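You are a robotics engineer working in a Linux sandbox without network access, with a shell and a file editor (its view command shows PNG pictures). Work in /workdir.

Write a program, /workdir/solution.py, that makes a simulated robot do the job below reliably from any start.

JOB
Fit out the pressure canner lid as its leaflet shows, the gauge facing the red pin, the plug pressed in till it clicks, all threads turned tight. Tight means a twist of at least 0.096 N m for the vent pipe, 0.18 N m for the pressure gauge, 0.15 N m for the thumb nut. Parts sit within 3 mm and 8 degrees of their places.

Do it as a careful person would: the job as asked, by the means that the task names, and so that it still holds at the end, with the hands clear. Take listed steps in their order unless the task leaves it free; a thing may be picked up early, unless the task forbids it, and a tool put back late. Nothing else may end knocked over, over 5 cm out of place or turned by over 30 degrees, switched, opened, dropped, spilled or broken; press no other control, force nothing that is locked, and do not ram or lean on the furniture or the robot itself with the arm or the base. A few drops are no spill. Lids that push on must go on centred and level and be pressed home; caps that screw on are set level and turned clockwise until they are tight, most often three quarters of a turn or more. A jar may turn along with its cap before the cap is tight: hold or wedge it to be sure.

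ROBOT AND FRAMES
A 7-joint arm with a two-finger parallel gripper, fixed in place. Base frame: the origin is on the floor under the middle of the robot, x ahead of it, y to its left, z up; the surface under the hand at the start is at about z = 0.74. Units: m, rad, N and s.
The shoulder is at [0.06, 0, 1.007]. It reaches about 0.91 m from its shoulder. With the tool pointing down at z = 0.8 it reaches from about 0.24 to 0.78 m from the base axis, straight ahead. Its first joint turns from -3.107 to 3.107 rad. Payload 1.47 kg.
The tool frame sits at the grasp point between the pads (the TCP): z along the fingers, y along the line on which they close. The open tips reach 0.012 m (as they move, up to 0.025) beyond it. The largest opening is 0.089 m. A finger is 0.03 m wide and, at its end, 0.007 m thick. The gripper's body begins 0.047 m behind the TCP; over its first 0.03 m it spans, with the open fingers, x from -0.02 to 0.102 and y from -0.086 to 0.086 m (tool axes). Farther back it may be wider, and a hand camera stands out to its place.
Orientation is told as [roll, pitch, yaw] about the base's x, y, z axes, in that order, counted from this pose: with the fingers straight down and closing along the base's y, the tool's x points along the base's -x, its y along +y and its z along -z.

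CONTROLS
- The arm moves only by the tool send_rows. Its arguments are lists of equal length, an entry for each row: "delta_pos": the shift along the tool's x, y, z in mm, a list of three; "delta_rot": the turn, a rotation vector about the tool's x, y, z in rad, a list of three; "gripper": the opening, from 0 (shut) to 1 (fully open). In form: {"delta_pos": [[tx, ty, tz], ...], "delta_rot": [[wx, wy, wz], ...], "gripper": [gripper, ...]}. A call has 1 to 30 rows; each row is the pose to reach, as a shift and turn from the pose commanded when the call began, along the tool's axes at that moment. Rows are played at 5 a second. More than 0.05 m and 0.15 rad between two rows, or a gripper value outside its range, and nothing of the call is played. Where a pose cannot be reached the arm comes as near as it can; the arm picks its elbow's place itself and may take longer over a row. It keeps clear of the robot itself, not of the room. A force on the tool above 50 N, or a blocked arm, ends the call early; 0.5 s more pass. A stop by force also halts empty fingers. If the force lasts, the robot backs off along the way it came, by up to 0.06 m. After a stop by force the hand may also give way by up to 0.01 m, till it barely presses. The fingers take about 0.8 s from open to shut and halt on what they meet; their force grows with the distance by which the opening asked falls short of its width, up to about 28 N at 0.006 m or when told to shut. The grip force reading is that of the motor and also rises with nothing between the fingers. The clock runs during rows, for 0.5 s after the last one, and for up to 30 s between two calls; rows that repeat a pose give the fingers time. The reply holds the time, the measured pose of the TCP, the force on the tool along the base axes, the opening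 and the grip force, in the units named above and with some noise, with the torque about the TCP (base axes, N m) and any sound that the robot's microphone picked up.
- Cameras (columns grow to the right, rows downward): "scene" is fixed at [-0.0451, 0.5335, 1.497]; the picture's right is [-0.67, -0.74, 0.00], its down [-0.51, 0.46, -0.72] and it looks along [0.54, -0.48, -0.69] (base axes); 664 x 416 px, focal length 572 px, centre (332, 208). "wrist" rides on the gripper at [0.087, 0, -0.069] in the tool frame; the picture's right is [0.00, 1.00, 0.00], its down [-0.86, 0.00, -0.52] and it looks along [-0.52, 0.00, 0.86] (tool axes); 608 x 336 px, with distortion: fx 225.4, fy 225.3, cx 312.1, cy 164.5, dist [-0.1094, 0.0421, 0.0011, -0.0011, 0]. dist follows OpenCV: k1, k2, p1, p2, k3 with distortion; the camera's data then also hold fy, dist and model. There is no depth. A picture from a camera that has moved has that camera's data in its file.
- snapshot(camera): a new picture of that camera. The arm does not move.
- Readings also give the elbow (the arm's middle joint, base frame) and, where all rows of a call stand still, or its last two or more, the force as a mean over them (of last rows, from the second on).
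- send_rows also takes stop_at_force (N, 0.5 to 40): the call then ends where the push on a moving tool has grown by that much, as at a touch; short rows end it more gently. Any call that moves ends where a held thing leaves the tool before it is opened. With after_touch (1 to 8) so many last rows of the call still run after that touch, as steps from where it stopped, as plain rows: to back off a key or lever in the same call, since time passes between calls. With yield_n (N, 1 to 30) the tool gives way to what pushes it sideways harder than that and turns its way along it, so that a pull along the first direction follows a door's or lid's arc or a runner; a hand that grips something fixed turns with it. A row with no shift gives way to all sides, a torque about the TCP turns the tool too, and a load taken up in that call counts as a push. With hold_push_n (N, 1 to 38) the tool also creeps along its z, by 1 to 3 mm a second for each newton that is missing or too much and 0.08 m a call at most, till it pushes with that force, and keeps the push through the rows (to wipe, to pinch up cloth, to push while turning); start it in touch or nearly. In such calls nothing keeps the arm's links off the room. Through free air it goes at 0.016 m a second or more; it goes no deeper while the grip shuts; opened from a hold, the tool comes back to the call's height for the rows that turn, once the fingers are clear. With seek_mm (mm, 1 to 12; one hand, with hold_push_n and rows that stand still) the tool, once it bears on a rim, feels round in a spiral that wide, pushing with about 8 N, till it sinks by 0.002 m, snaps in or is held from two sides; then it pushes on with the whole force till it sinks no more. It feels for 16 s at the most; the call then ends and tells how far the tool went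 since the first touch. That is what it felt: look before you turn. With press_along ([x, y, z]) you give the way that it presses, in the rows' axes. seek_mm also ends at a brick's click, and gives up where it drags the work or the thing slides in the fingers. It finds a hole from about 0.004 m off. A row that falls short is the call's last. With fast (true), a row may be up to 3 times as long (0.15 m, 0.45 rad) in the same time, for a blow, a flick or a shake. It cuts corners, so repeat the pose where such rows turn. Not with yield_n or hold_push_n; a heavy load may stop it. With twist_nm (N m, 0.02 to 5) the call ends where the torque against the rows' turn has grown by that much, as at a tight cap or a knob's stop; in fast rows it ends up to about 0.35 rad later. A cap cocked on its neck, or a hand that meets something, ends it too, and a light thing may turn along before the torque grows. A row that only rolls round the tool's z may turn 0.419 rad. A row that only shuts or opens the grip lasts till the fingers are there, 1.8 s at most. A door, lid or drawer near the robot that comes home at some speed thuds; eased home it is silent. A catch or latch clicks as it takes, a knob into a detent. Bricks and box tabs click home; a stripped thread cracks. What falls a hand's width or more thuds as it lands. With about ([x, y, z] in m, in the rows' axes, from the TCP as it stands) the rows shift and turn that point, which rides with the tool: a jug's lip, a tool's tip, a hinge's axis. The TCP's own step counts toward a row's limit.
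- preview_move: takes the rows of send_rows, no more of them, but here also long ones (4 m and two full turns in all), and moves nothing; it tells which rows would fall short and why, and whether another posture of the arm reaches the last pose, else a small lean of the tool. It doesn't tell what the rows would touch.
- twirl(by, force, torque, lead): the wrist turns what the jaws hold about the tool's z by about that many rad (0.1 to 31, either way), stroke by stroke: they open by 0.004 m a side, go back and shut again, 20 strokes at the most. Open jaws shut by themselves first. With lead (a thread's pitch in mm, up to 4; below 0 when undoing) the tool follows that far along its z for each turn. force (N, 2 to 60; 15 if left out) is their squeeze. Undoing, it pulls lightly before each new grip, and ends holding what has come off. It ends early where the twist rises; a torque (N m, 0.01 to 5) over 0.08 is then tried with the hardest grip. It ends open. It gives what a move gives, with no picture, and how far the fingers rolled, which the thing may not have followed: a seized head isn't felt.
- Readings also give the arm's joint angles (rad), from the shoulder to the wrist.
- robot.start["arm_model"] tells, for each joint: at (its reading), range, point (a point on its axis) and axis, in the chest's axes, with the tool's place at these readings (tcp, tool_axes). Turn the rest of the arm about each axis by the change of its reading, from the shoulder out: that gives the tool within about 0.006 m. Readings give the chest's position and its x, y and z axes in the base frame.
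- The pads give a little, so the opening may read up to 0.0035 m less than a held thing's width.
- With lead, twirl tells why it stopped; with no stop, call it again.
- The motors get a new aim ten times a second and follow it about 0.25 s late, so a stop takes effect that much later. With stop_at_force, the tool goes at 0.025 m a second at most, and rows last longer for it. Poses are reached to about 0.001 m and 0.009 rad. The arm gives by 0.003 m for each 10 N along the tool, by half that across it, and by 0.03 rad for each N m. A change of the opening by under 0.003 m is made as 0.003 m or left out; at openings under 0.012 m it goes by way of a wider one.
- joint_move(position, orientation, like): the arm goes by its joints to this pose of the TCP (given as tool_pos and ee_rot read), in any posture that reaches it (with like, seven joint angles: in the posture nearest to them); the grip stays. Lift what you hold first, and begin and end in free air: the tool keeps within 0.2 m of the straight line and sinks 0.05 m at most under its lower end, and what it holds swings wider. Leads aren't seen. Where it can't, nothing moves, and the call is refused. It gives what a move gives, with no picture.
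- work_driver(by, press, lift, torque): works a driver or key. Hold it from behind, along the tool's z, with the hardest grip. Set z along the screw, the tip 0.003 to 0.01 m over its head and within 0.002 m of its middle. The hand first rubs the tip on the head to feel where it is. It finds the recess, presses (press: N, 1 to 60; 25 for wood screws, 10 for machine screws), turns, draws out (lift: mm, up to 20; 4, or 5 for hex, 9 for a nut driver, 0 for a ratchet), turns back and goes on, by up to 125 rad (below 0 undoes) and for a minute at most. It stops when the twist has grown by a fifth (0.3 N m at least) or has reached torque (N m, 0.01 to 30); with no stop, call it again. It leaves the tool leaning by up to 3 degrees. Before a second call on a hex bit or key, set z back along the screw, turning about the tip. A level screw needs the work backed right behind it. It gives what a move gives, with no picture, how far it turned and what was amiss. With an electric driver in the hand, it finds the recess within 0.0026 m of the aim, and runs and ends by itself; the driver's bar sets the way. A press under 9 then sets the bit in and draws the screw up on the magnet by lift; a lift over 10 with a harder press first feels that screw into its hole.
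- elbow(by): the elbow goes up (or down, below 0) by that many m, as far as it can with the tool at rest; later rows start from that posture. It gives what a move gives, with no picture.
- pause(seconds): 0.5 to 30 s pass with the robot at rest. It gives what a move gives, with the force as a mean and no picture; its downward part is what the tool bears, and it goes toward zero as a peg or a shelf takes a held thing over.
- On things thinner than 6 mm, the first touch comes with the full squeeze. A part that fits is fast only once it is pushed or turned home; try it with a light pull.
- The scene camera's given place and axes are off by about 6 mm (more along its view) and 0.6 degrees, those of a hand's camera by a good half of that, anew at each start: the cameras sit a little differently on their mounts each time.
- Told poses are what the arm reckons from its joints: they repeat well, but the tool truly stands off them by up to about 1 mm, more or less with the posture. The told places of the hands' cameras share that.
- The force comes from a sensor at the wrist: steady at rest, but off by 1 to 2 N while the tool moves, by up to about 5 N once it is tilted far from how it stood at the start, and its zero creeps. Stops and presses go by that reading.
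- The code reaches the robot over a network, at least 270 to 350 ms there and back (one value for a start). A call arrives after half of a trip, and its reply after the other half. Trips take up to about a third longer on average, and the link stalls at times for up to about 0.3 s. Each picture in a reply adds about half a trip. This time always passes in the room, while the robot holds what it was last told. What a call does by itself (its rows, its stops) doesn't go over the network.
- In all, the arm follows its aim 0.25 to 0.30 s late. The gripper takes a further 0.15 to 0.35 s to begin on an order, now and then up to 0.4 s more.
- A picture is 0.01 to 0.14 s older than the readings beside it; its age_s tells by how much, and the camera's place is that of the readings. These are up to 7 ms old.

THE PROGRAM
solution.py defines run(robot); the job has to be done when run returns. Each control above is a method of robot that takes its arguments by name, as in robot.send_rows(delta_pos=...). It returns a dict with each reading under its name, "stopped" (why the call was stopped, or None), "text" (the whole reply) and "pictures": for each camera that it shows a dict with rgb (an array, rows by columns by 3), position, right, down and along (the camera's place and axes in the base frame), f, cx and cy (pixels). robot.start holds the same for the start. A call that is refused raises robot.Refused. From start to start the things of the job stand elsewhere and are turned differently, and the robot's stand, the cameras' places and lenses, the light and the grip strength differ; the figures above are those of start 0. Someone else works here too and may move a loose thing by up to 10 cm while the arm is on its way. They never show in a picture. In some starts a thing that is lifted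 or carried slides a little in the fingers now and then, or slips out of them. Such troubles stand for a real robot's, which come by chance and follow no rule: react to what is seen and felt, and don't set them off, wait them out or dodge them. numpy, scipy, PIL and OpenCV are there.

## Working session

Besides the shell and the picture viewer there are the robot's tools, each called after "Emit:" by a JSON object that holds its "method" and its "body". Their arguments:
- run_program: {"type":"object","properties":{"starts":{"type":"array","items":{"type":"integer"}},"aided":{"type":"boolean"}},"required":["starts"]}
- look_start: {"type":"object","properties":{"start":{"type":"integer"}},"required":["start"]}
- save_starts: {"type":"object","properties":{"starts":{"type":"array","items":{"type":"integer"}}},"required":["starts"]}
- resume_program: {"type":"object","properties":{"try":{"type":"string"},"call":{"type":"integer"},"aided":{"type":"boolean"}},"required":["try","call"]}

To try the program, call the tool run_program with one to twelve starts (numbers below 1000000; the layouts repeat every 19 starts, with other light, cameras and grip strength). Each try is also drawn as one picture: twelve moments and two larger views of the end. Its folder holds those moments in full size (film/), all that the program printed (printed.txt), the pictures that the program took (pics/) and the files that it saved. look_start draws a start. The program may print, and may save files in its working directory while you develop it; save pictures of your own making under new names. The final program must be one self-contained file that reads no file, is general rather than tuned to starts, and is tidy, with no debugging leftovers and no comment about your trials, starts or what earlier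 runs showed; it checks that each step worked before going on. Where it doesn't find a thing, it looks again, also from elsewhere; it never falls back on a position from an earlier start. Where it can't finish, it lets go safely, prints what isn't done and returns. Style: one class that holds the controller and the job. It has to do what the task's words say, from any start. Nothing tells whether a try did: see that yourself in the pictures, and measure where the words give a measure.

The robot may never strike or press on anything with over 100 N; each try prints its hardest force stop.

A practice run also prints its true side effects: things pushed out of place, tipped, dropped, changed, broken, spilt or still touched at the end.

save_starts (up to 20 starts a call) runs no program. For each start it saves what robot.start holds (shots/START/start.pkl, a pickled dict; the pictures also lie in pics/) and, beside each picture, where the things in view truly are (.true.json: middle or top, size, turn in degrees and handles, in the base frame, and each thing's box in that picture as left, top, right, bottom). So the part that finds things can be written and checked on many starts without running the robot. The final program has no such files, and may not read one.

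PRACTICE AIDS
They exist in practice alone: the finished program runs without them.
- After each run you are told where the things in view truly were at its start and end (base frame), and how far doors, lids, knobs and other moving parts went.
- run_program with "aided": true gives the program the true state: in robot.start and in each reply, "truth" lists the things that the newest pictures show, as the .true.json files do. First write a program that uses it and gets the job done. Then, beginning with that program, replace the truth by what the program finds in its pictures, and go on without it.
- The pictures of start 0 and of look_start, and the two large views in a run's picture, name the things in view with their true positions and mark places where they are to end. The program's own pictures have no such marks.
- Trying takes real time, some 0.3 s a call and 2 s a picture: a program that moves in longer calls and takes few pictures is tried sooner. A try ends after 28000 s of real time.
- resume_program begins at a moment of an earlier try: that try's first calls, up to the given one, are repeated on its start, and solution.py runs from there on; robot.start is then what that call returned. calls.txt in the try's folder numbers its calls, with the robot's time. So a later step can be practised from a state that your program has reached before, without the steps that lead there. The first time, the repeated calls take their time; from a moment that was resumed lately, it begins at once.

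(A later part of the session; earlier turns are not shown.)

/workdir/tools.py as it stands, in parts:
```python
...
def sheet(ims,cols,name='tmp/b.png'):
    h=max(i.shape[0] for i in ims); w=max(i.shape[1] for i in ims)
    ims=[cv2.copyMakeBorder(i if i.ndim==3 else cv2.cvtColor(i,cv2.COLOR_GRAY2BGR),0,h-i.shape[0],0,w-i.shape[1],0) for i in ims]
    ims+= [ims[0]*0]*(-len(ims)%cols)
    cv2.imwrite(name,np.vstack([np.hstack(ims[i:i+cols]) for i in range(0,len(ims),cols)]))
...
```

Emit:
{"method": "run_program", "body": {"starts": [161,162,163,164,165,166], "aided": false}}

```text
start 161: the program ran to its end; ended at 1418 s after 530 calls; force stops 0; side effects: none; picture: runs/046_start161/film.png
truly, at the start (base frame, m): lid handle middle [0.201, 0.697, 0.756], turned -145.0 degrees; lock pin middle [0.39, 0.25, 0.751], turned -153.0 degrees; regulator weight middle [0.274, 0.771, 0.76], turned 151.0 degrees; weight ring middle [0.214, 0.632, 0.744], turned -37.0 degrees; weight ring middle [0.277, 0.652, 0.744], turned -54.0 degrees; gauge washer middle [0.08, 0.447, 0.756], turned -52.0 degrees; thumb nut middle [0.116, 0.607, 0.746], turned -47.0 degrees; safety plug middle [0.287, 0.209, 0.749], turned 33.0 degrees; vent pipe middle [0.255, 0.273, 0.75], turned 138.0 degrees; pressure gauge middle [0.438, 0.233, 0.768], turned 105.0 degrees; long rail middle [0.028, 0.58, 0.762], turned -45.0 degrees; long rail middle [-0.004, 0.612, 0.762], turned -45.0 degrees; washer rest middle [0.08, 0.447, 0.747], turned -52.0 degrees; short rail middle [0.125, 0.677, 0.762], turned -45.0 degrees; towel holder middle [-0.06, 0.788, 0.749], turned -45.0 degrees; long rail middle [0.125, 0.74, 0.762], turned -45.0 degrees
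truly, at the end (base frame, m): lid handle middle [0.333, 0.416, 0.79], turned 134.0 degrees; lock pin middle [0.282, 0.369, 0.786], turned -138.0 degrees; regulator weight middle [0.351, 0.343, 0.82], turned 74.0 degrees; weight ring middle [0.351, 0.343, 0.82], turned -82.0 degrees; weight ring middle [0.352, 0.343, 0.811], turned -117.0 degrees; thumb nut middle [0.332, 0.417, 0.812], turned 128.0 degrees; safety plug middle [0.259, 0.438, 0.787], turned 91.0 degrees; vent pipe middle [0.351, 0.343, 0.801], turned -98.0 degrees; pressure gauge middle [0.38, 0.463, 0.823], turned -45.0 degrees; canner lid leaflet middle [0.504, 0.59, 0.883], turned -45.0 degrees; pressure canner lid middle [0.332, 0.417, 0.776], turned -46.0 degrees; fittings board middle [0.505, 0.282, 0.753], turned -44.0 degrees; washer rest middle [0.08, 0.447, 0.747], turned -52.0 degrees; short rail middle [0.125, 0.677, 0.762], turned -45.0 degrees; short rail middle [0.189, 0.741, 0.762], turned -45.0 degrees; long rail middle [0.028, 0.58, 0.762], turned -45.0 degrees

start 162: the program ran to its end; ended at 2134 s after 858 calls; force stops 0; side effects: none; picture: runs/046_start162/film.png
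truly, at the start (base frame, m): lid handle middle [0.278, 0.511, 0.756], turned -141.0 degrees; lock pin middle [0.666, 0.184, 0.751], turned -167.0 degrees; regulator weight middle [0.192, 0.462, 0.76], turned -61.0 degrees; weight ring middle [0.348, 0.502, 0.744], turned 127.0 degrees; weight ring middle [0.39, 0.632, 0.744], turned 179.0 degrees; gauge washer middle [0.203, 0.361, 0.756], turned -15.0 degrees; thumb nut middle [0.35, 0.574, 0.746], turned -149.0 degrees; safety plug middle [0.599, 0.124, 0.749], turned 87.0 degrees; vent pipe middle [0.702, 0.212, 0.75], turned 161.0 degrees; pressure gauge middle [0.494, 0.052, 0.75], turned 79.0 degrees; fittings board middle [0.576, 0.176, 0.753], turned -44.0 degrees; pressure canner lid middle [0.442, 0.315, 0.776], turned -45.0 degrees; canner lid leaflet middle [0.611, 0.483, 0.883], turned -45.0 degrees; washer rest middle [0.203, 0.361, 0.747], turned -15.0 degrees
truly, at the end (base frame, m): lid handle middle [0.441, 0.316, 0.79], turned 135.0 degrees; lock pin middle [0.392, 0.267, 0.786], turned 162.0 degrees; regulator weight middle [0.46, 0.243, 0.82], turned -84.0 degrees; weight ring middle [0.459, 0.243, 0.82], turned 120.0 degrees; weight ring middle [0.46, 0.243, 0.811], turned 90.0 degrees; gauge washer middle [0.486, 0.363, 0.787], turned -44.0 degrees; thumb nut middle [0.44, 0.316, 0.812], turned 9.0 degrees; safety plug middle [0.367, 0.336, 0.787], turned 47.0 degrees; vent pipe middle [0.461, 0.243, 0.801], turned -131.0 degrees; pressure gauge middle [0.487, 0.363, 0.823], turned -44.0 degrees; canner lid leaflet middle [0.611, 0.483, 0.883], turned -45.0 degrees; pressure canner lid middle [0.44, 0.316, 0.776], turned -45.0 degrees; fittings board middle [0.576, 0.176, 0.753],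 turned -44.0 degrees; washer rest middle [0.203, 0.361, 0.747], turned -15.0 degrees; short rail middle [0.231, 0.571, 0.762], turned -45.0 degrees; short rail middle [0.295, 0.635, 0.762], turned -45.0 degrees
Trying again: something is in the way of the plug.
Trying again: the vent pipe doesn't go into its place.

start 163: the program ran to its end; ended at 1404 s after 517 calls; force stops 0; side effects: none; picture: runs/046_start163/film.png
truly, at the start (base frame, m): lid handle middle [0.352, 0.591, 0.756], turned 147.0 degrees; lock pin middle [0.429, 0.133, 0.751], turned -45.0 degrees; regulator weight middle [0.314, 0.55, 0.76], turned -17.0 degrees; weight ring middle [0.337, 0.236, 0.744], turned 71.0 degrees; weight ring middle [0.395, 0.726, 0.744], turned 77.0 degrees; gauge washer middle [0.197, 0.376, 0.756], turned -45.0 degrees; thumb nut middle [0.168, 0.486, 0.746], turned -143.0 degrees; safety plug middle [0.594, 0.166, 0.749], turned -109.0 degrees; vent pipe middle [0.498, 0.226, 0.75], turned 159.0 degrees; pressure gauge middle [0.654, 0.315, 0.792], turned -45.0 degrees; washer rest middle [0.197, 0.376, 0.747], turned -45.0 degrees; pressure canner lid middle [0.442, 0.385, 0.776], turned -45.0 degrees; fittings board middle [0.597, 0.258, 0.753], turned -45.0 degrees; long rail middle [0.134, 0.544, 0.762], turned -45.0 degrees; long rail middle [0.102, 0.576, 0.762], turned -45.0 degrees
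truly, at the end (base frame, m): lid handle middle [0.441, 0.387, 0.79], turned 136.0 degrees; lock pin middle [0.392, 0.338, 0.786], turned 4.0 degrees; regulator weight middle [0.461, 0.315, 0.82], turned -21.0 degrees; weight ring middle [0.461, 0.316, 0.82], turned 88.0 degrees; weight ring middle [0.461, 0.316, 0.811], turned -7.0 degrees; gauge washer middle [0.488, 0.434, 0.787], turned -106.0 degrees; thumb nut middle [0.441, 0.388, 0.812], turned -22.0 degrees; safety plug middle [0.368, 0.407, 0.787], turned -49.0 degrees; pressure gauge middle [0.488, 0.434, 0.823], turned -43.0 degrees; canner lid leaflet middle [0.617, 0.54, 0.883], turned -46.0 degrees; pressure canner lid middle [0.441, 0.388, 0.776], turned -45.0 degrees; fittings board middle [0.597, 0.258, 0.753], turned -45.0 degrees; washer rest middle [0.197, 0.376, 0.747], turned -45.0 degrees; short rail middle [0.231, 0.641, 0.762], turned -45.0 degrees; short rail middle [0.295, 0.706, 0.762], turned -45.0 degrees; long rail middle [0.134, 0.544, 0.762], turned -45.0 degrees

start 164: the program ran to its end; ended at 1540 s after 570 calls; force stops 0; side effects: none; picture: runs/046_start164/film.png
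truly, at the start (base frame, m): lid handle middle [0.145, 0.517, 0.756], turned 123.0 degrees; lock pin middle [0.377, 0.29, 0.751], turned 177.0 degrees; regulator weight middle [0.284, 0.313, 0.76], turned 89.0 degrees; weight ring middle [0.146, 0.605, 0.744], turned 21.0 degrees; weight ring middle [0.079, 0.727, 0.744], turned 42.0 degrees; gauge washer middle [0.145, 0.416, 0.756], turned 34.0 degrees; thumb nut middle [0.222, 0.314, 0.746], turned -18.0 degrees; safety plug middle [0.59, 0.496, 0.749], turned 164.0 degrees; vent pipe middle [0.582, 0.445, 0.755], turned -122.0 degrees; pressure gauge middle [0.513, 0.556, 0.768], turned 160.0 degrees; long rail middle [0.01, 0.38, 0.762], turned 0.0 degrees; washer rest middle [0.145, 0.416, 0.747], turned 34.0 degrees; long rail middle [-0.035, 0.38, 0.762], turned 0.0 degrees; short rail middle [0.01, 0.517, 0.762], turned 0.0 degrees; long rail middle [-0.035, 0.562, 0.762], turned 0.0 degrees; short rail middle [0.01, 0.608, 0.762], turned 0.0 degrees
truly, at the end (base frame, m): lid handle middle [0.339, 0.481, 0.79], turned 179.0 degrees; lock pin middle [0.339, 0.411, 0.786], turned -168.0 degrees; regulator weight middle [0.405, 0.443, 0.82], turned 70.0 degrees; weight ring middle [0.404, 0.443, 0.811], turned 88.0 degrees; weight ring middle [0.405, 0.442, 0.82], turned -32.0 degrees; gauge washer middle [0.339, 0.547, 0.787], turned 77.0 degrees; thumb nut middle [0.339, 0.482, 0.812], turned 123.0 degrees; safety plug middle [0.273, 0.444, 0.787], turned 180.0 degrees; vent pipe middle [0.405, 0.443, 0.801], turned -103.0 degrees; pressure gauge middle [0.34, 0.548, 0.823], turned 0.0 degrees; canner lid leaflet middle [0.34, 0.724, 0.883], turned 0.0 degrees; pressure canner lid middle [0.339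, 0.482, 0.776], turned 0.0 degrees; fittings board middle [0.54, 0.505, 0.753], turned 0.0 degrees; washer rest middle [0.145, 0.416, 0.747], turned 34.0 degrees; short rail middle [0.01, 0.517, 0.762], turned 0.0 degrees; short rail middle [0.01, 0.608, 0.762], turned 0.0 degrees

start 165: the program ran to its end; ended at 1473 s after 588 calls; force stops 0; side effects: none; picture: runs/046_start165/film.png
truly, at the start (base frame, m): lid handle middle [0.213, 0.771, 0.756], turned -140.0 degrees; lock pin middle [0.311, 0.178, 0.751], turned -149.0 degrees; regulator weight middle [0.114, 0.391, 0.76], turned 42.0 degrees; weight ring middle [0.211, 0.646, 0.744], turned -26.0 degrees; weight ring middle [0.098, 0.649, 0.744], turned -82.0 degrees; gauge washer middle [0.097, 0.545, 0.756], turned -50.0 degrees; thumb nut middle [0.169, 0.61, 0.746], turned -51.0 degrees; safety plug middle [0.348, 0.209, 0.749], turned 75.0 degrees; vent pipe middle [0.548, 0.346, 0.75], turned 15.0 degrees; pressure gauge middle [0.477, 0.348, 0.768], turned 76.0 degrees; long rail middle [-0.007, 0.615, 0.762], turned -45.0 degrees; long rail middle [-0.039, 0.647, 0.762], turned -45.0 degrees; washer rest middle [0.097, 0.545, 0.747], turned -50.0 degrees
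truly, at the end (base frame, m): lid handle middle [0.3, 0.451, 0.79], turned 135.0 degrees; lock pin middle [0.251, 0.401, 0.786], turned -135.0 degrees; regulator weight middle [0.32, 0.377, 0.82], turned 26.0 degrees; weight ring middle [0.321, 0.377, 0.811], turned -116.0 degrees; weight ring middle [0.32, 0.377, 0.82], turned -141.0 degrees; gauge washer middle [0.346, 0.497, 0.787], turned -116.0 degrees; thumb nut middle [0.3, 0.451, 0.812], turned 102.0 degrees; safety plug middle [0.226, 0.471, 0.787], turned 88.0 degrees; pressure gauge middle [0.347, 0.497, 0.823], turned -44.0 degrees; canner lid leaflet middle [0.47, 0.611, 0.883], turned -46.0 degrees; pressure canner lid middle [0.3, 0.451, 0.776], turned -45.0 degrees; fittings board middle [0.456, 0.329, 0.753], turned -45.0 degrees; washer rest middle [0.097, 0.545, 0.747], turned -50.0 degrees; short rail middle [0.09, 0.712, 0.762], turned -45.0 degrees; short rail middle [0.154, 0.776, 0.762], turned -45.0 degrees; long rail middle [-0.007, 0.615, 0.762], turned -45.0 degrees
Trying again: the way is blocked.

start 166: the program ran to its end; ended at 1467 s after 561 calls; force stops 0; side effects: none; picture: runs/046_start166/film.png
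truly, at the start (base frame, m): lid handle middle [0.175, 0.393, 0.756], turned 138.0 degrees; lock pin middle [0.457, 0.128, 0.751], turned -148.0 degrees; regulator weight middle [0.397, 0.723, 0.76], turned -157.0 degrees; weight ring middle [0.391, 0.612, 0.744], turned -50.0 degrees; weight ring middle [0.327, 0.549, 0.744], turned 133.0 degrees; gauge washer middle [0.278, 0.493, 0.756], turned -50.0 degrees; thumb nut middle [0.213, 0.514, 0.746], turned 144.0 degrees; safety plug middle [0.476, 0.08, 0.749], turned 60.0 degrees; vent pipe middle [0.566, 0.188, 0.755], turned -171.0 degrees; pressure gauge middle [0.717, 0.329, 0.75], turned 10.0 degrees; pressure canner lid middle [0.442, 0.385, 0.776], turned -45.0 degrees; fittings board middle [0.586, 0.269, 0.753], turned -44.0 degrees; canner lid leaflet middle [0.595, 0.565, 0.883], turned -44.0 degrees; washer rest middle [0.278, 0.493, 0.747], turned -50.0 degrees
truly, at the end (base frame, m): lid handle middle [0.443, 0.388, 0.79], turned 136.0 degrees; lock pin middle [0.394, 0.338, 0.786], turned -105.0 degrees; regulator weight middle [0.464, 0.315, 0.82], turned 125.0 degrees; weight ring middle [0.464, 0.315, 0.811], turned -109.0 degrees; weight ring middle [0.463, 0.315, 0.82], turned 134.0 degrees; thumb nut middle [0.443, 0.388, 0.812], turned -43.0 degrees; safety plug middle [0.369, 0.407, 0.787], turned 136.0 degrees; pressure gauge middle [0.489, 0.435, 0.823], turned -44.0 degrees; canner lid leaflet middle [0.595, 0.565, 0.883], turned -44.0 degrees; pressure canner lid middle [0.443, 0.388, 0.776], turned -44.0 degrees; fittings board middle [0.586, 0.269, 0.753], turned -44.0 degrees; washer rest middle [0.278, 0.493, 0.747], turned -50.0 degrees; short rail middle [0.231, 0.641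, 0.762], turned -45.0 degrees; short rail middle [0.296, 0.706, 0.762], turned -45.0 degrees; long rail middle [0.134, 0.544, 0.762], turned -45.0 degrees; long rail middle [0.231, 0.705, 0.762], turned -45.0 degrees
```

```bash
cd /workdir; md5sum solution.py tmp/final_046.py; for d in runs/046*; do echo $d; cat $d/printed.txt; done
```

```text
95b227a68bacc00e5bf08560a3bb076d  solution.py
95b227a68bacc00e5bf08560a3bb076d  tmp/final_046.py
runs/046_start161
runs/046_start162
Trying again: something is in the way of the plug.
Trying again: the vent pipe doesn't go into its place.
runs/046_start163
runs/046_start164
runs/046_start165
Trying again: the way is blocked.
runs/046_start166
```

Emit:
{"method": "run_program", "body": {"starts": [167,168,169,170,171,172], "aided": false}}

```text
start 167: the program ran to its end; ended at 1464 s after 540 calls; force stops 0; side effects: none; picture: runs/047_start167/film.png
truly, at the start (base frame, m): lid handle middle [0.443, 0.282, 0.756], turned 3.0 degrees; lock pin middle [0.316, -0.034, 0.751], turned 100.0 degrees; regulator weight middle [0.627, 0.282, 0.76], turned 69.0 degrees; weight ring middle [0.519, 0.188, 0.744], turned -58.0 degrees; weight ring middle [0.694, 0.296, 0.744], turned 2.0 degrees; gauge washer middle [0.366, 0.207, 0.756], turned -62.0 degrees; thumb nut middle [0.603, 0.211, 0.746], turned -62.0 degrees; safety plug middle [0.632, -0.24, 0.749], turned -1.0 degrees; vent pipe middle [0.474, -0.246, 0.75], turned 101.0 degrees; pressure gauge middle [0.57, -0.165, 0.768], turned -70.0 degrees; washer rest middle [0.366, 0.207, 0.747], turned -62.0 degrees; long rail middle [0.38, 0.34, 0.762], turned -90.0 degrees; pressure canner lid middle [0.485, 0.01, 0.776], turned -90.0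 degrees; short rail middle [0.517, 0.34, 0.762], turned -90.0 degrees; long rail middle [0.38, 0.385, 0.762], turned -90.0 degrees; short rail middle [0.608, 0.34, 0.762], turned -90.0 degrees
truly, at the end (base frame, m): lid handle middle [0.484, 0.01, 0.79], turned -90.0 degrees; lock pin middle [0.414, 0.01, 0.786], turned 115.0 degrees; regulator weight middle [0.447, -0.056, 0.82], turned -23.0 degrees; weight ring middle [0.447, -0.056, 0.811], turned -90.0 degrees; weight ring middle [0.447, -0.056, 0.82], turned -59.0 degrees; thumb nut middle [0.484, 0.011, 0.812], turned 67.0 degrees; safety plug middle [0.446, 0.077, 0.787], turned 13.0 degrees; vent pipe middle [0.447, -0.055, 0.801], turned -171.0 degrees; pressure gauge middle [0.55, 0.011, 0.823], turned -90.0 degrees; canner lid leaflet middle [0.724, 0.01, 0.883], turned -90.0 degrees; pressure canner lid middle [0.484, 0.011, 0.776], turned -90.0 degrees; fittings board middle [0.505, -0.19, 0.753], turned -90.0 degrees; washer rest middle [0.366, 0.207, 0.747], turned -62.0 degrees; short rail middle [0.517, 0.34, 0.762], turned -90.0 degrees; short rail middle [0.608, 0.34, 0.762], turned -90.0 degrees; long rail middle [0.38, 0.34, 0.762], turned -90.0 degrees

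start 168: the program ran to its end; ended at 1553 s after 585 calls; force stops 0; side effects: none; picture: runs/047_start168/film.png
truly, at the start (base frame, m): lid handle middle [0.318, 0.605, 0.756], turned 158.0 degrees; regulator weight middle [0.134, 0.437, 0.76], turned 135.0 degrees; weight ring middle [0.304, 0.513, 0.744], turned 13.0 degrees; weight ring middle [0.149, 0.36, 0.744], turned 163.0 degrees; gauge washer middle [0.215, 0.524, 0.756], turned -30.0 degrees; thumb nut middle [0.257, 0.454, 0.746], turned 10.0 degrees; safety plug middle [0.613, 0.184, 0.749], turned -125.0 degrees; vent pipe middle [0.569, 0.133, 0.75], turned -31.0 degrees; pressure gauge middle [0.607, 0.254, 0.768], turned -82.0 degrees; fittings board middle [0.562, 0.223, 0.753], turned -45.0 degrees; pressure canner lid middle [0.407, 0.35, 0.776], turned -45.0 degrees
truly, at the end (base frame, m): lid handle middle [0.406, 0.345, 0.79], turned 137.0 degrees; lock pin middle [0.356, 0.296, 0.786], turned -72.0 degrees; regulator weight middle [0.424, 0.27, 0.82], turned 117.0 degrees; weight ring middle [0.425, 0.27, 0.811], turned 10.0 degrees; weight ring middle [0.425, 0.27, 0.82], turned 85.0 degrees; thumb nut middle [0.406, 0.344, 0.812], turned 148.0 degrees; safety plug middle [0.333, 0.365, 0.787], turned -72.0 degrees; vent pipe middle [0.425, 0.271, 0.801], turned -1.0 degrees; pressure gauge middle [0.453, 0.39, 0.823], turned -45.0 degrees; canner lid leaflet middle [0.565, 0.519, 0.883], turned -45.0 degrees; pressure canner lid middle [0.406, 0.344, 0.776], turned -46.0 degrees; fittings board middle [0.562, 0.223, 0.753], turned -45.0 degrees; washer rest middle [0.215, 0.524, 0.747], turned -30.0 degrees; short rail middle [0.196, 0.606,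 0.762], turned -45.0 degrees; short rail middle [0.26, 0.67, 0.762], turned -45.0 degrees; long rail middle [0.099, 0.509, 0.762], turned -45.0 degrees

start 169: the program ran to its end; ended at 3284 s after 1994 calls; force stops 0; side effects: none; picture: runs/047_start169/film.png
truly, at the start (base frame, m): lid handle middle [0.644, 0.233, 0.756], turned -137.0 degrees; lock pin middle [0.461, -0.192, 0.751], turned -76.0 degrees; regulator weight middle [0.48, 0.225, 0.76], turned 116.0 degrees; weight ring middle [0.302, 0.004, 0.744], turned -39.0 degrees; weight ring middle [0.513, 0.137, 0.744], turned -116.0 degrees; gauge washer middle [0.435, 0.144, 0.756], turned -78.0 degrees; thumb nut middle [0.338, 0.133, 0.746], turned 177.0 degrees; safety plug middle [0.312, -0.139, 0.749], turned -1.0 degrees; vent pipe middle [0.487, -0.294, 0.75], turned -115.0 degrees; pressure gauge middle [0.358, -0.282, 0.75], turned 42.0 degrees; fittings board middle [0.505, -0.24, 0.753], turned -90.0 degrees; pressure canner lid middle [0.485, -0.04, 0.776], turned -90.0 degrees; canner lid leaflet middle [0.724, -0.04, 0.883], turned -90.0 degrees
truly, at the end (base frame, m): lid handle middle [0.482, -0.038, 0.79], turned 90.0 degrees; lock pin middle [0.412, -0.038, 0.786], turned -77.0 degrees; regulator weight middle [0.48, 0.225, 0.76], turned 116.0 degrees; weight ring middle [0.302, 0.004, 0.744], turned -39.0 degrees; weight ring middle [0.513, 0.137, 0.744], turned -116.0 degrees; gauge washer middle [0.435, 0.144, 0.756], turned -78.0 degrees; thumb nut middle [0.482, -0.038, 0.812], turned -40.0 degrees; safety plug middle [0.444, 0.028, 0.787], turned 14.0 degrees; vent pipe middle [0.443, -0.096, 0.804], turned -124.0 degrees; pressure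 gauge middle [0.358, -0.282, 0.75], turned 42.0 degrees; pressure canner lid middle [0.482, -0.038, 0.776], turned -90.0 degrees; canner lid leaflet middle [0.724, -0.04, 0.883], turned -90.0 degrees; washer rest middle [0.435, 0.144, 0.747], turned -78.0 degrees; fittings board middle [0.505, -0.24, 0.753], turned -90.0 degrees; short rail middle [0.517, 0.29, 0.762], turned -90.0 degrees; short rail middle [0.608, 0.29, 0.762], turned -90.0 degrees
Trying again: the vent pipe slipped out of the fingers.
Trying again: the vent pipe isn't to be found.
Trying again: the vent pipe isn't to be found.
Trying again: the vent pipe isn't to be found.
Trying again: the vent pipe isn't to be found.
Trying again: the vent pipe isn't to be found.
Trying again: the vent pipe isn't to be found.
Trying again: the vent pipe isn't to be found.
Trying again: the vent pipe isn't to be found.
Trying again: the vent pipe isn't to be found.
Stopped, as the vent pipe couldn't be fitted. Not done: vent pipe, regulator, first ring, second ring, washer, gauge.

start 170: the program ran to its end; ended at 1499 s after 568 calls; force stops 0; side effects: none; picture: runs/047_start170/film.png
truly, at the start (base frame, m): lid handle middle [0.477, 0.266, 0.756], turned 71.0 degrees; lock pin middle [0.646, -0.254, 0.751], turned -18.0 degrees; regulator weight middle [0.322, 0.187, 0.76], turned 110.0 degrees; weight ring middle [0.542, 0.234, 0.744], turned -7.0 degrees; weight ring middle [0.478, 0.187, 0.744], turned -101.0 degrees; gauge washer middle [0.414, 0.263, 0.756], turned -101.0 degrees; thumb nut middle [0.615, 0.263, 0.746], turned 3.0 degrees; safety plug middle [0.345, -0.158, 0.749], turned 177.0 degrees; vent pipe middle [0.344, -0.23, 0.75], turned 163.0 degrees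; pressure gauge middle [0.487, -0.219, 0.768], turned -37.0 degrees; long rail middle [0.38, 0.385, 0.762], turned -90.0 degrees; long rail middle [0.38, 0.34, 0.762], turned -90.0 degrees; towel holder middle [0.465, 0.55, 0.749], turned -90.0 degrees; washer rest middle [0.414, 0.263, 0.747], turned -101.0 degrees; short rail middle [0.517, 0.34, 0.762], turned -90.0 degrees; long rail middle [0.562, 0.385, 0.762], turned -90.0 degrees
truly, at the end (base frame, m): lid handle middle [0.486, 0.012, 0.79], turned 90.0 degrees; lock pin middle [0.415, 0.012, 0.786], turned -50.0 degrees; regulator weight middle [0.447, -0.053, 0.82], turned 48.0 degrees; weight ring middle [0.447, -0.052, 0.811], turned -67.0 degrees; weight ring middle [0.447, -0.053, 0.82], turned -162.0 degrees; thumb nut middle [0.486, 0.012, 0.812], turned 142.0 degrees; safety plug middle [0.448, 0.078, 0.787], turned -169.0 degrees; vent pipe middle [0.447, -0.054, 0.801], turned 138.0 degrees; pressure gauge middle [0.552, 0.012, 0.823], turned -90.0 degrees; canner lid leaflet middle [0.717, 0.008, 0.883], turned -91.0 degrees; pressure canner lid middle [0.486, 0.012, 0.776], turned -90.0 degrees; fittings board middle [0.504, -0.196, 0.753], turned -87.0 degrees; washer rest middle [0.414, 0.263, 0.747], turned -101.0 degrees; short rail middle [0.517, 0.34, 0.762], turned -90.0 degrees; short rail middle [0.608, 0.34, 0.762], turned -90.0 degrees; long rail middle [0.38, 0.34, 0.762], turned -90.0 degrees

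start 171: the program ran to its end; ended at 1517 s after 593 calls; force stops 0; side effects: none; picture: runs/047_start171/film.png
truly, at the start (base frame, m): lid handle middle [0.329, 0.197, 0.756], turned -102.0 degrees; lock pin middle [0.296, -0.23, 0.751], turned -100.0 degrees; regulator weight middle [0.576, 0.197, 0.76], turned -35.0 degrees; weight ring middle [0.502, 0.216, 0.744], turned 10.0 degrees; weight ring middle [0.656, 0.265, 0.744], turned 141.0 degrees; gauge washer middle [0.388, 0.179, 0.756], turned -93.0 degrees; thumb nut middle [0.361, 0.275, 0.746], turned -141.0 degrees; safety plug middle [0.426, -0.135, 0.749], turned -38.0 degrees; vent pipe middle [0.471, -0.162, 0.756], turned -34.0 degrees; pressure gauge middle [0.628, -0.246, 0.75], turned -14.0 degrees; long rail middle [0.38, 0.34, 0.762], turned -90.0 degrees; washer rest middle [0.388, 0.179, 0.747], turned -93.0 degrees; short rail middle [0.517, 0.34, 0.762], turned -90.0 degrees; long rail middle [0.38, 0.385, 0.762], turned -90.0 degrees; long rail middle [0.562, 0.385, 0.762], turned -90.0 degrees; short rail middle [0.608, 0.34, 0.762], turned -90.0 degrees
truly, at the end (base frame, m): lid handle middle [0.482, 0.007, 0.79], turned -91.0 degrees; lock pin middle [0.412, 0.008, 0.786], turned -100.0 degrees; regulator weight middle [0.444, -0.059, 0.82], turned -35.0 degrees; weight ring middle [0.444, -0.058, 0.82], turned -5.0 degrees; weight ring middle [0.444, -0.059, 0.811], turned 113.0 degrees; thumb nut middle [0.482, 0.007, 0.812], turned 18.0 degrees; safety plug middle [0.445, 0.073, 0.787], turned -177.0 degrees; vent pipe middle [0.444, -0.059, 0.801], turned -28.0 degrees; pressure gauge middle [0.548, 0.006, 0.823], turned -91.0 degrees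; canner lid leaflet middle [0.724, 0.01, 0.883], turned -90.0 degrees; pressure canner lid middle [0.482, 0.007, 0.776], turned -91.0 degrees; fittings board middle [0.505, -0.197, 0.753], turned -89.0 degrees; washer rest middle [0.388, 0.179, 0.747], turned -93.0 degrees; short rail middle [0.517, 0.34, 0.762], turned -90.0 degrees; short rail middle [0.608, 0.34, 0.762], turned -90.0 degrees; long rail middle [0.38, 0.34, 0.762], turned -90.0 degrees

start 172: the program ran to its end; ended at 1405 s after 535 calls; force stops 0; side effects: none; picture: runs/047_start172/film.png
truly, at the start (base frame, m): lid handle middle [0.236, 0.555, 0.756], turned -117.0 degrees; lock pin middle [0.738, 0.315, 0.751], turned 21.0 degrees; regulator weight middle [0.407, 0.242, 0.76], turned 135.0 degrees; weight ring middle [0.41, 0.61, 0.744], turned 174.0 degrees; weight ring middle [0.254, 0.396, 0.744], turned -136.0 degrees; gauge washer middle [0.349, 0.575, 0.756], turned -50.0 degrees; thumb nut middle [0.288, 0.338, 0.746], turned 116.0 degrees; safety plug middle [0.518, 0.187, 0.749], turned -98.0 degrees; vent pipe middle [0.62, 0.331, 0.755], turned -19.0 degrees; pressure gauge middle [0.586, 0.165, 0.757], turned -115.0 degrees; fittings board middle [0.628, 0.289, 0.753], turned -47.0 degrees; pressure canner lid middle [0.477, 0.421, 0.776], turned -45.0 degrees
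truly, at the end (base frame, m): lid handle middle [0.479, 0.42, 0.79], turned 135.0 degrees; lock pin middle [0.429, 0.37, 0.786], turned 96.0 degrees; regulator weight middle [0.498, 0.346, 0.82], turned 105.0 degrees; weight ring middle [0.498, 0.347, 0.82], turned 178.0 degrees; weight ring middle [0.498, 0.346, 0.811], turned 179.0 degrees; gauge washer middle [0.524, 0.466, 0.787], turned -49.0 degrees; thumb nut middle [0.478, 0.42, 0.812], turned -76.0 degrees; safety plug middle [0.405, 0.439, 0.787], turned -39.0 degrees; vent pipe middle [0.498, 0.346, 0.801], turned 109.0 degrees; pressure gauge middle [0.525, 0.467, 0.823], turned -44.0 degrees; canner lid leaflet middle [0.618, 0.609, 0.883], turned -46.0 degrees; pressure canner lid middle [0.478, 0.42, 0.776], turned -45.0 degrees; fittings board middle [0.629, 0.289, 0.753], turned -47.0 degrees; washer rest middle [0.349, 0.575, 0.747], turned -50.0 degrees; short rail middle [0.266, 0.677, 0.762], turned -45.0 degrees; short rail middle [0.331, 0.741, 0.762], turned -45.0 degrees
Trying again: the gauge seems to have moved.
```

```bash
cd /workdir; ls runs/047_start169/pics | wc -l; ls runs/047_start169/pics | sed -n '80,112p' | tr '\n' ' '; cat runs/047_start169/pics/$(ls runs/047_start169/pics | grep json | sed -n 48p); echo; grep -n snapshot runs/047_start169/calls.txt | sed -n '42,62p' | tr '\n' ';'
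```

```text
1198
1057_wrist.png 1060_wrist.json 1060_wrist.png 1063_wrist.json 1063_wrist.png 1066_wrist.json 1066_wrist.png 1069_wrist.json 1069_wrist.png 106_wrist.json 106_wrist.png 1072_wrist.json 1072_wrist.png 1075_wrist.json 1075_wrist.png 1078_wrist.json 1078_wrist.png 1081_wrist.json 1081_wrist.png 1084_wrist.json 1084_wrist.png 1087_wrist.json 1087_wrist.png 1090_wrist.json 1090_wrist.png 1094_wrist.json 1094_wrist.png 1097_wrist.json 1097_wrist.png 109_wrist.json 109_wrist.png 1100_wrist.json 1100_wrist.png {"position": [0.5941, -0.0358, 0.9677], "right": [0.002, -1.0, 0.0023], "down": [-0.8551, -0.0005, 0.5184], "along": [-0.5184, -0.0031, -0.8551], "f": 225.4, "cx": 312.1, "cy": 164.5, "fy": 225.3, "dist": [-0.1094, 0.0421, 0.0011, -0.0011, 0], "model": "radial", "age_s": 0.05}
216:216 565.0 s snapshot;219:219 570.2 s snapshot;222:222 577.8 s snapshot;226:226 591.2 s snapshot;241:241 620.6 s snapshot;244:244 625.9 s snapshot;247:247 630.6 s snapshot;251:251 641.1 s snapshot;260:260 660.9 s snapshot;331:331 785.9 s snapshot;334:334 791.2 s snapshot;337:337 794.7 s snapshot;340:340 799.0 s snapshot;343:343 802.7 s snapshot;346:346 807.9 s snapshot;349:349 812.5 s snapshot;352:352 817.6 s snapshot;355:355 821.2 s snapshot;358:358 824.6 s snapshot;361:361 828.3 s snapshot;364:364 833.4 s snapshot;
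```

View /workdir/runs/047_start169/film.png

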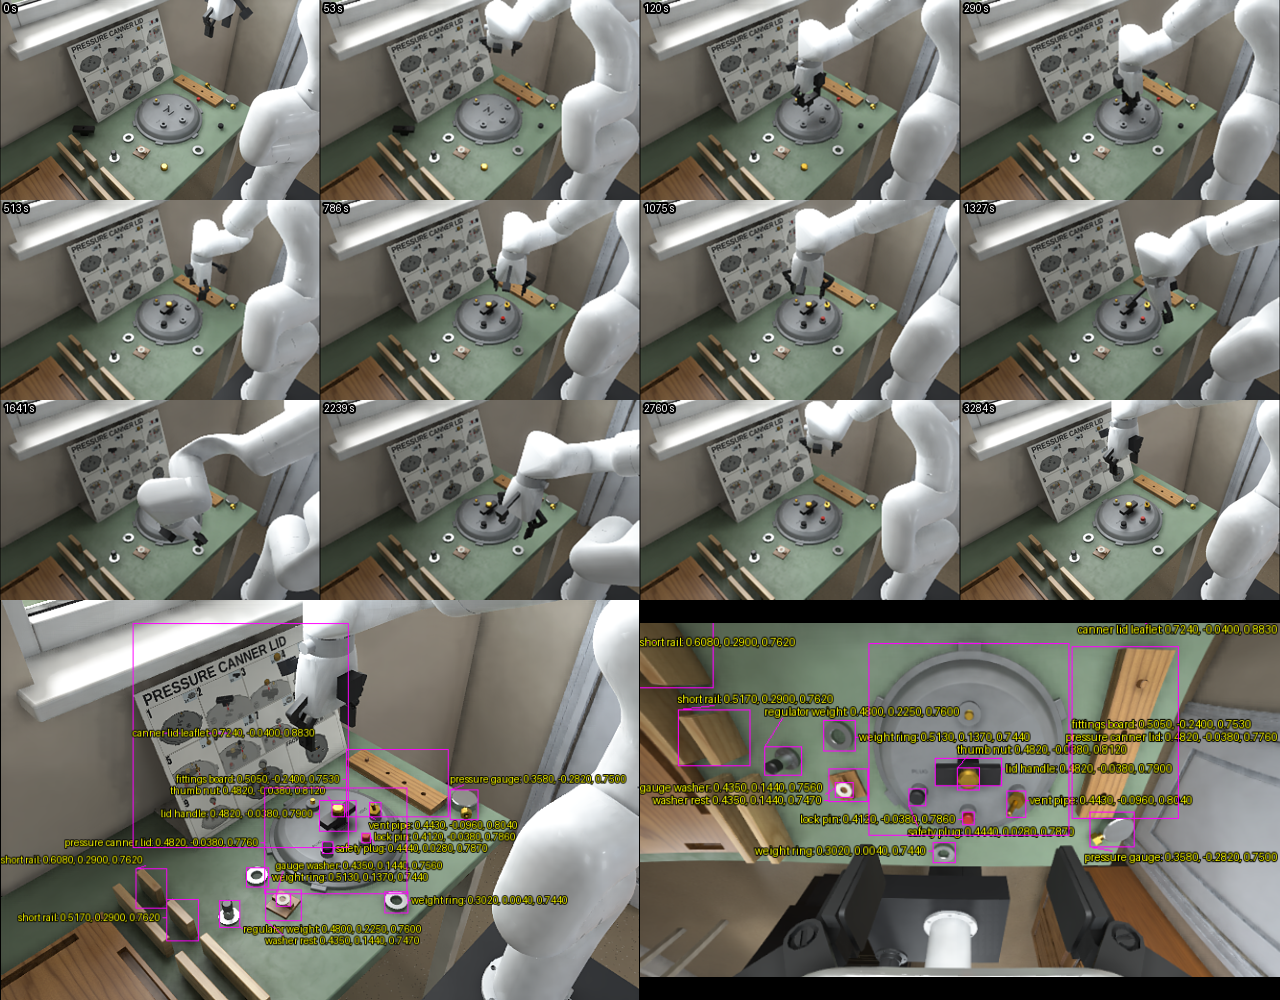

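```bash
cd /workdir && python3 - <<'E'
import cv2,numpy as np
ims=[cv2.imread(f'runs/047_start169/pics/{n:03d}_wrist.png') for n in (251,260,331,334,337,340)]
cv2.imwrite('tmp/sheet.png',np.vstack([np.hstack(ims[i:i+2]) for i in (0,2,4)]))
E
sed -n '252,332p' runs/047_start169/calls.txt | awk '{printf "%s:%s:%s ",$1,$2,substr($4,1,2)}'; echo; for r in 043_start149 043_start151 045_start158 041_start147 045_start155; do echo == $r; sed -n '/picked vent pipe/,/twirl/p' runs/$r/log.txt | grep -v "plan " | cut -c1-125 | head -24; done
```

```text
252:644.5:se 253:646.5:se 254:648.4:se 255:650.1:se 256:652.0:se 257:655.9:jo 258:659.2:jo 259:660.6:se 260:660.9:sn 261:662.5:se 262:665.0:se 263:666.7:se 264:668.2:se 265:670.4:se 266:672.0:se 267:673.7:se 268:675.4:se 269:676.4:se 270:677.5:se 271:680.0:se 272:682.4:se 273:684.2:se 274:685.8:se 275:688.0:se 276:689.6:se 277:691.3:se 278:692.9:se 279:694.0:se 280:695.0:se 281:697.5:se 282:699.1:se 283:700.7:se 284:703.0:se 285:704.7:se 286:706.4:se 287:708.0:se 288:709.1:se 289:710.4:se 290:712.8:se 291:714.7:se 292:716.2:se 293:718.5:se 294:720.1:se 295:721.8:se 296:723.4:se 297:724.5:se 298:725.8:se 299:728.2:se 300:730.7:se 301:732.4:se 302:734.1:se 303:736.3:se 304:738.0:se 305:739.6:se 306:741.4:se 307:742.4:se 308:743.5:se 309:745.9:se 310:748.4:se 311:750.8:se 312:753.3:se 313:755.8:se 314:757.4:se 315:758.8:se 316:761.0:se 317:762.7:se 318:764.3:se 319:766.0:se 320:767.0:se 321:768.2:se 322:770.7:se 323:773.1:se 324:774.6:se 325:776.5:se 326:778.1:se 327:779.6:se 328:781.7:jo 329:783.1:se 330:785.6:se 331:785.9:sn 332:789.6:jo 
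== 043_start149
[318 t=807 p60] picked vent pipe width 21.9 match 0.45
[323 t=817 p60]    lowered: part at -142.0 -85.6 10.8 F 0.1 0.3 -0.1 
[335 t=837 p63] search vent pipe 0.06 3 match 0.36 at -150.7 -105.2 11.0 tilt 90
[343 t=859 p64] picked vent pipe width 6.9 match 0.46
[347 t=866 p65] hold vent pipe shift -2.4 0.0 1.8 at -38.2 -65.9 78.2 tilt 0
[353 t=880 p65]    lowered: part at -37.7 -65.6 43.0 F -0.1 1.0 -0.3 aim 3: 0.19
[354 t=881 p65]    lowered: part at -37.7 -65.6 43.0 F 0.0 0.7 -0.2 
[356 t=885 p65]    engages True 1 F 0.8 1.1 -8.1
[363 t=901 p66]    lid 1 match 0.53 -1.0 -0.6 0.0 -0.26
   [366] t=930 twirl z 76.7 w 29.1 F -0.3 -0.3 -0.3 M [0.05, -0.06, 0.0] |  |  7.994
== 043_start151
[227 t=606 p45] picked vent pipe width 6.7 match 0.44
[231 t=612 p46] hold vent pipe shift -0.0 0.0 -0.0 at -37.9 -65.2 79.8 tilt 0
[234 t=619 p46]    lowered: part at -38.2 -65.8 44.9 F -0.4 0.9 2.1 aim 1: 0.21
[235 t=620 p46]    lowered: part at -38.1 -65.8 44.9 F -0.4 0.6 1.7 
[239 t=628 p46]    engages False 3 F -0.6 0.4 0.7
[245 t=639 p46]    lowered: part at -36.3 -65.6 45.8 F -0.3 0.5 1.5 aim 3: 0.24
[246 t=641 p46]    lowered: part at -36.3 -65.6 45.8 F -0.3 0.6 1.7 
[250 t=648 p46]    engages False 3 F -0.3 0.8 0.8
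[255 t=657 p46]    lowered: part at -39.8 -65.9 47.1 F -0.2 0.5 1.7 aim 2: 0.28
[256 t=659 p46]    lowered: part at -39.9 -65.8 47.1 F -0.4 0.6 1.7 
[260 t=666 p46]    engages False 3 F -0.3 0.4 0.9
Trying again: the vent pipe slipped out of the fingers.
[280 t=696 p50] inspect vent pipe ABSENT
[289 t=710 p53] search vent pipe 0.16 3 match 0.20 at -14.2 -57.2 44.8 tilt 90
[299 t=732 p56] search vent pipe 0.06 3 match 0.23 at -14.3 -58.2 43.9 tilt 101
[307 t=755 p57] picked vent pipe width 22.1 match 0.32
[311 t=764 p57]    lowered: part at -160.2 -198.5 9.4 F -0.2 0.4 1.1 aim 1: 0.22
[323 t=784 p60] search vent pipe 0.06 3 match 0.35 at -150.8 -180.3 10.9 tilt 90
[331 t=802 p61] picked vent pipe width 6.7 match 0.39
[335 t=809 p62] hold vent pipe shift -0.1 0.0 -0.1 at -38.3 -65.2 80.7 tilt 0
[335 t=809 p62]    lid 1 match 0.28 0.0 1.4 0.0 0.03
[341 t=823 p62]    lowered: part at -37.5 -66.1 45.0 F -0.2 0.6 1.3 aim 4: 0.11
[342 t=824 p62]    lowered: part at -37.6 -66.0 45.0 F 0.0 0.5 1.5 
[344 t=828 p62]    engages True 1 F 0.2 0.0 -2.6
== 045_start158
[256 t=700 p52] picked vent pipe width 9.9 match 0.48
[261 t=712 p52]    lowered: part at -166.7 110.6 11.5 F 0.0 -0.1 0.1 
[273 t=732 p55] search vent pipe 0.06 3 match 0.39 at -165.7 91.1 10.4 tilt 90
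[281 t=751 p56] picked vent pipe width 6.9 match 0.49
[285 t=758 p57] hold vent pipe shift -0.0 -0.0 -0.0 at -39.1 -66.6 81.4 tilt 0
[289 t=767 p57]    lowered: part at -37.7 -66.1 45.4 F 1.5 2.6 -0.7 aim 2: 0.18
[290 t=769 p57]    lowered: part at -37.8 -66.0 45.4 F 1.3 2.6 -0.5 
[294 t=776 p57]    engages False 3 F 1.1 2.6 -1.6
[298 t=783 p57]    lowered: part at -35.6 -65.8 45.4 F 1.4 2.7 -1.0 aim 1: 0.25
[299 t=784 p57]    lowered: part at -35.7 -65.8 45.4 F 1.3 2.7 -0.9 
[303 t=792 p57]    engages False 3 F 1.1 2.4 -1.4
[307 t=799 p57]    lowered: part at -40.0 -65.0 43.5 F 1.4 2.4 -1.2 aim 1: 0.26
[308 t=801 p57]    lowered: part at -40.0 -65.0 43.5 F 1.4 2.6 -0.9 
[310 t=805 p57]    engages True 1 F 1.7 3.5 -5.2
   [320] t=857 twirl z 76.8 w 30.0 F -0.1 0.2 0.1 M [-0.04, -0.03, -0.01] |  |  7.994
== 041_start147
[220 t=582 p45] picked vent pipe width 6.7 match 0.52
[224 t=588 p46] hold vent pipe shift 0.0 -0.0 0.0 at -35.7 -66.0 80.7 tilt 0
[224 t=588 p46]    lid 1 match 0.37 0.5 0.9 0.0 0.22
[228 t=597 p46]    lowered: part at -38.4 -65.9 45.0 F -0.1 -0.9 -0.2 aim 2: 0.06
[229 t=598 p46]    lowered: part at -38.4 -66.0 44.6 F -0.1 -0.8 0.2 
[233 t=606 p46]    engages False 3 F -0.1 0.0 -0.2
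[238 t=615 p46]    lowered: part at -36.4 -67.5 45.6 F -0.1 -0.4 0.5 aim 2: 0.25
[239 t=616 p46]    lowered: part at -36.5 -67.5 45.4 F -0.4 -1.0 -0.1 
[243 t=624 p46]    engages False 3 F 0.0 -0.5 0.2
[250 t=638 p46]    lowered: part at -40.1 -63.6 46.3 F 0.0 -0.6 0.7 aim 4: 0.19
[251 t=640 p46]    lowered: part at -40.2 -63.7 46.3 F -0.1 -0.7 0.5 
[255 t=647 p46]    engages False 3 F 0.6 -0.5 -0.3
[260 t=657 p46]    lowered: part at -35.8 -65.2 46.1 F 0.0 -0.4 0.8 aim 2: 0.16
[261 t=658 p46]    lowered: part at -35.7 -65.2 46.1 F 0.0 -0.4 0.7 
[264 t=664 p46]    engages True 2 F 0.6 -1.0 -10.1
[270 t=678 p47]    lid 1 match 0.43 0.6 -0.4 0.0 -0.21
   [273] t=706 twirl z 77.2 w 32.1 F 0.3 0.0 0.0 M [0.01, 0.07, 0.0] |  |  7.994
== 045_start155
[217 t=570 p45] picked vent pipe width 6.8 match 0.58
[221 t=578 p46] hold vent pipe shift 0.0 0.0 0.0 at -38.3 -66.2 81.1 tilt 0
[228 t=594 p46]    lowered: part at -37.2 -66.1 45.0 F -0.1 -0.2 -1.0 aim 4: 0.08
[229 t=595 p46]    lowered: part at -37.4 -66.2 45.0 F 0.3 0.6 -0.7 
[233 t=603 p46]    engages False 3 F 0.4 0.2 -1.9
[238 t=611 p46]    lowered: part at -36.3 -67.9 44.6 F 1.3 0.1 -0.4 aim 1: 0.29
[239 t=613 p46]    lowered: part at -36.4 -68.0 44.6 F 0.8 0.4 -0.8 
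[242 t=618 p46]    engages True 2 F 2.6 -1.6 -6.9
[249 t=630 p47]    lid 1 match 0.38 -0.3 1.9 0.0 -0.41
   [252] t=658 twirl z 76.2 w 29.2 F 0.1 0.1 -0.5 M [-0.02, 0.02, -0.02] |  |  7.994[ WARN:0@0.008] global loadsave.cpp:275 findDecoder imread_('runs/047_start169/pics/251_wrist.png'): can't open/read file: check file path/integrity
[ WARN:0@0.015] global loadsave.cpp:275 findDecoder imread_('runs/047_start169/pics/331_wrist.png'): can't open/read file: check file path/integrity
[ WARN:0@0.015] global loadsave.cpp:275 findDecoder imread_('runs/047_start169/pics/334_wrist.png'): can't open/read file: check file path/integrity
[ WARN:0@0.015] global loadsave.cpp:275 findDecoder imread_('runs/047_start169/pics/337_wrist.png'): can't open/read file: check file path/integrity
[ WARN:0@0.015] global loadsave.cpp:275 findDecoder imread_('runs/047_start169/pics/340_wrist.png'): can't open/read file: check file path/integrity
Traceback (most recent call last):
  File "<stdin>", line 3, in <module>
ValueError: all the input arrays must have same number of dimensions, but the array at index 0 has 1 dimension(s) and the array at index 1 has 3 dimension(s)
```

View /workdir/tmp/sheet.png

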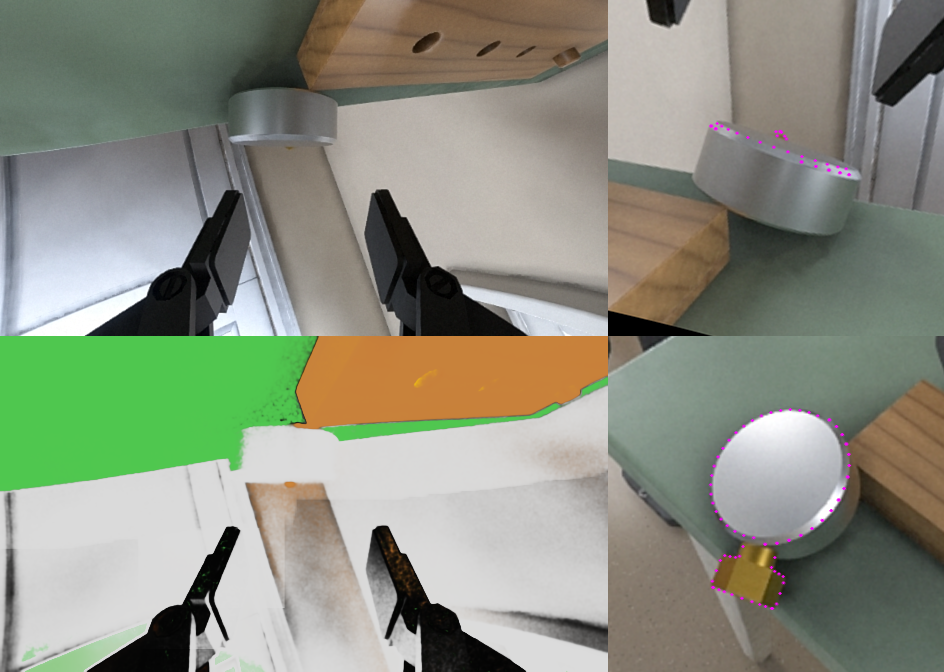

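```bash
cd /workdir && md5sum solution.py tmp/final_046.py && wc -l solution.py src/*.py && ls runs | tail -15 && diff -rq src tmp/src_046
```

```text
95b227a68bacc00e5bf08560a3bb076d  solution.py
95b227a68bacc00e5bf08560a3bb076d  tmp/final_046.py
  1656 solution.py
   197 src/a_geometry.py
   113 src/b_arm.py
   236 src/c2_finding.py
   112 src/c3_grasps.py
   174 src/c_vision.py
   210 src/d_motion.py
   614 src/e_job.py
  3312 total
045_start158
045_start159
045_start160
046_start161
046_start162
046_start163
046_start164
046_start165
046_start166
047_start167
047_start168
047_start169
047_start170
047_start171
047_start172
```

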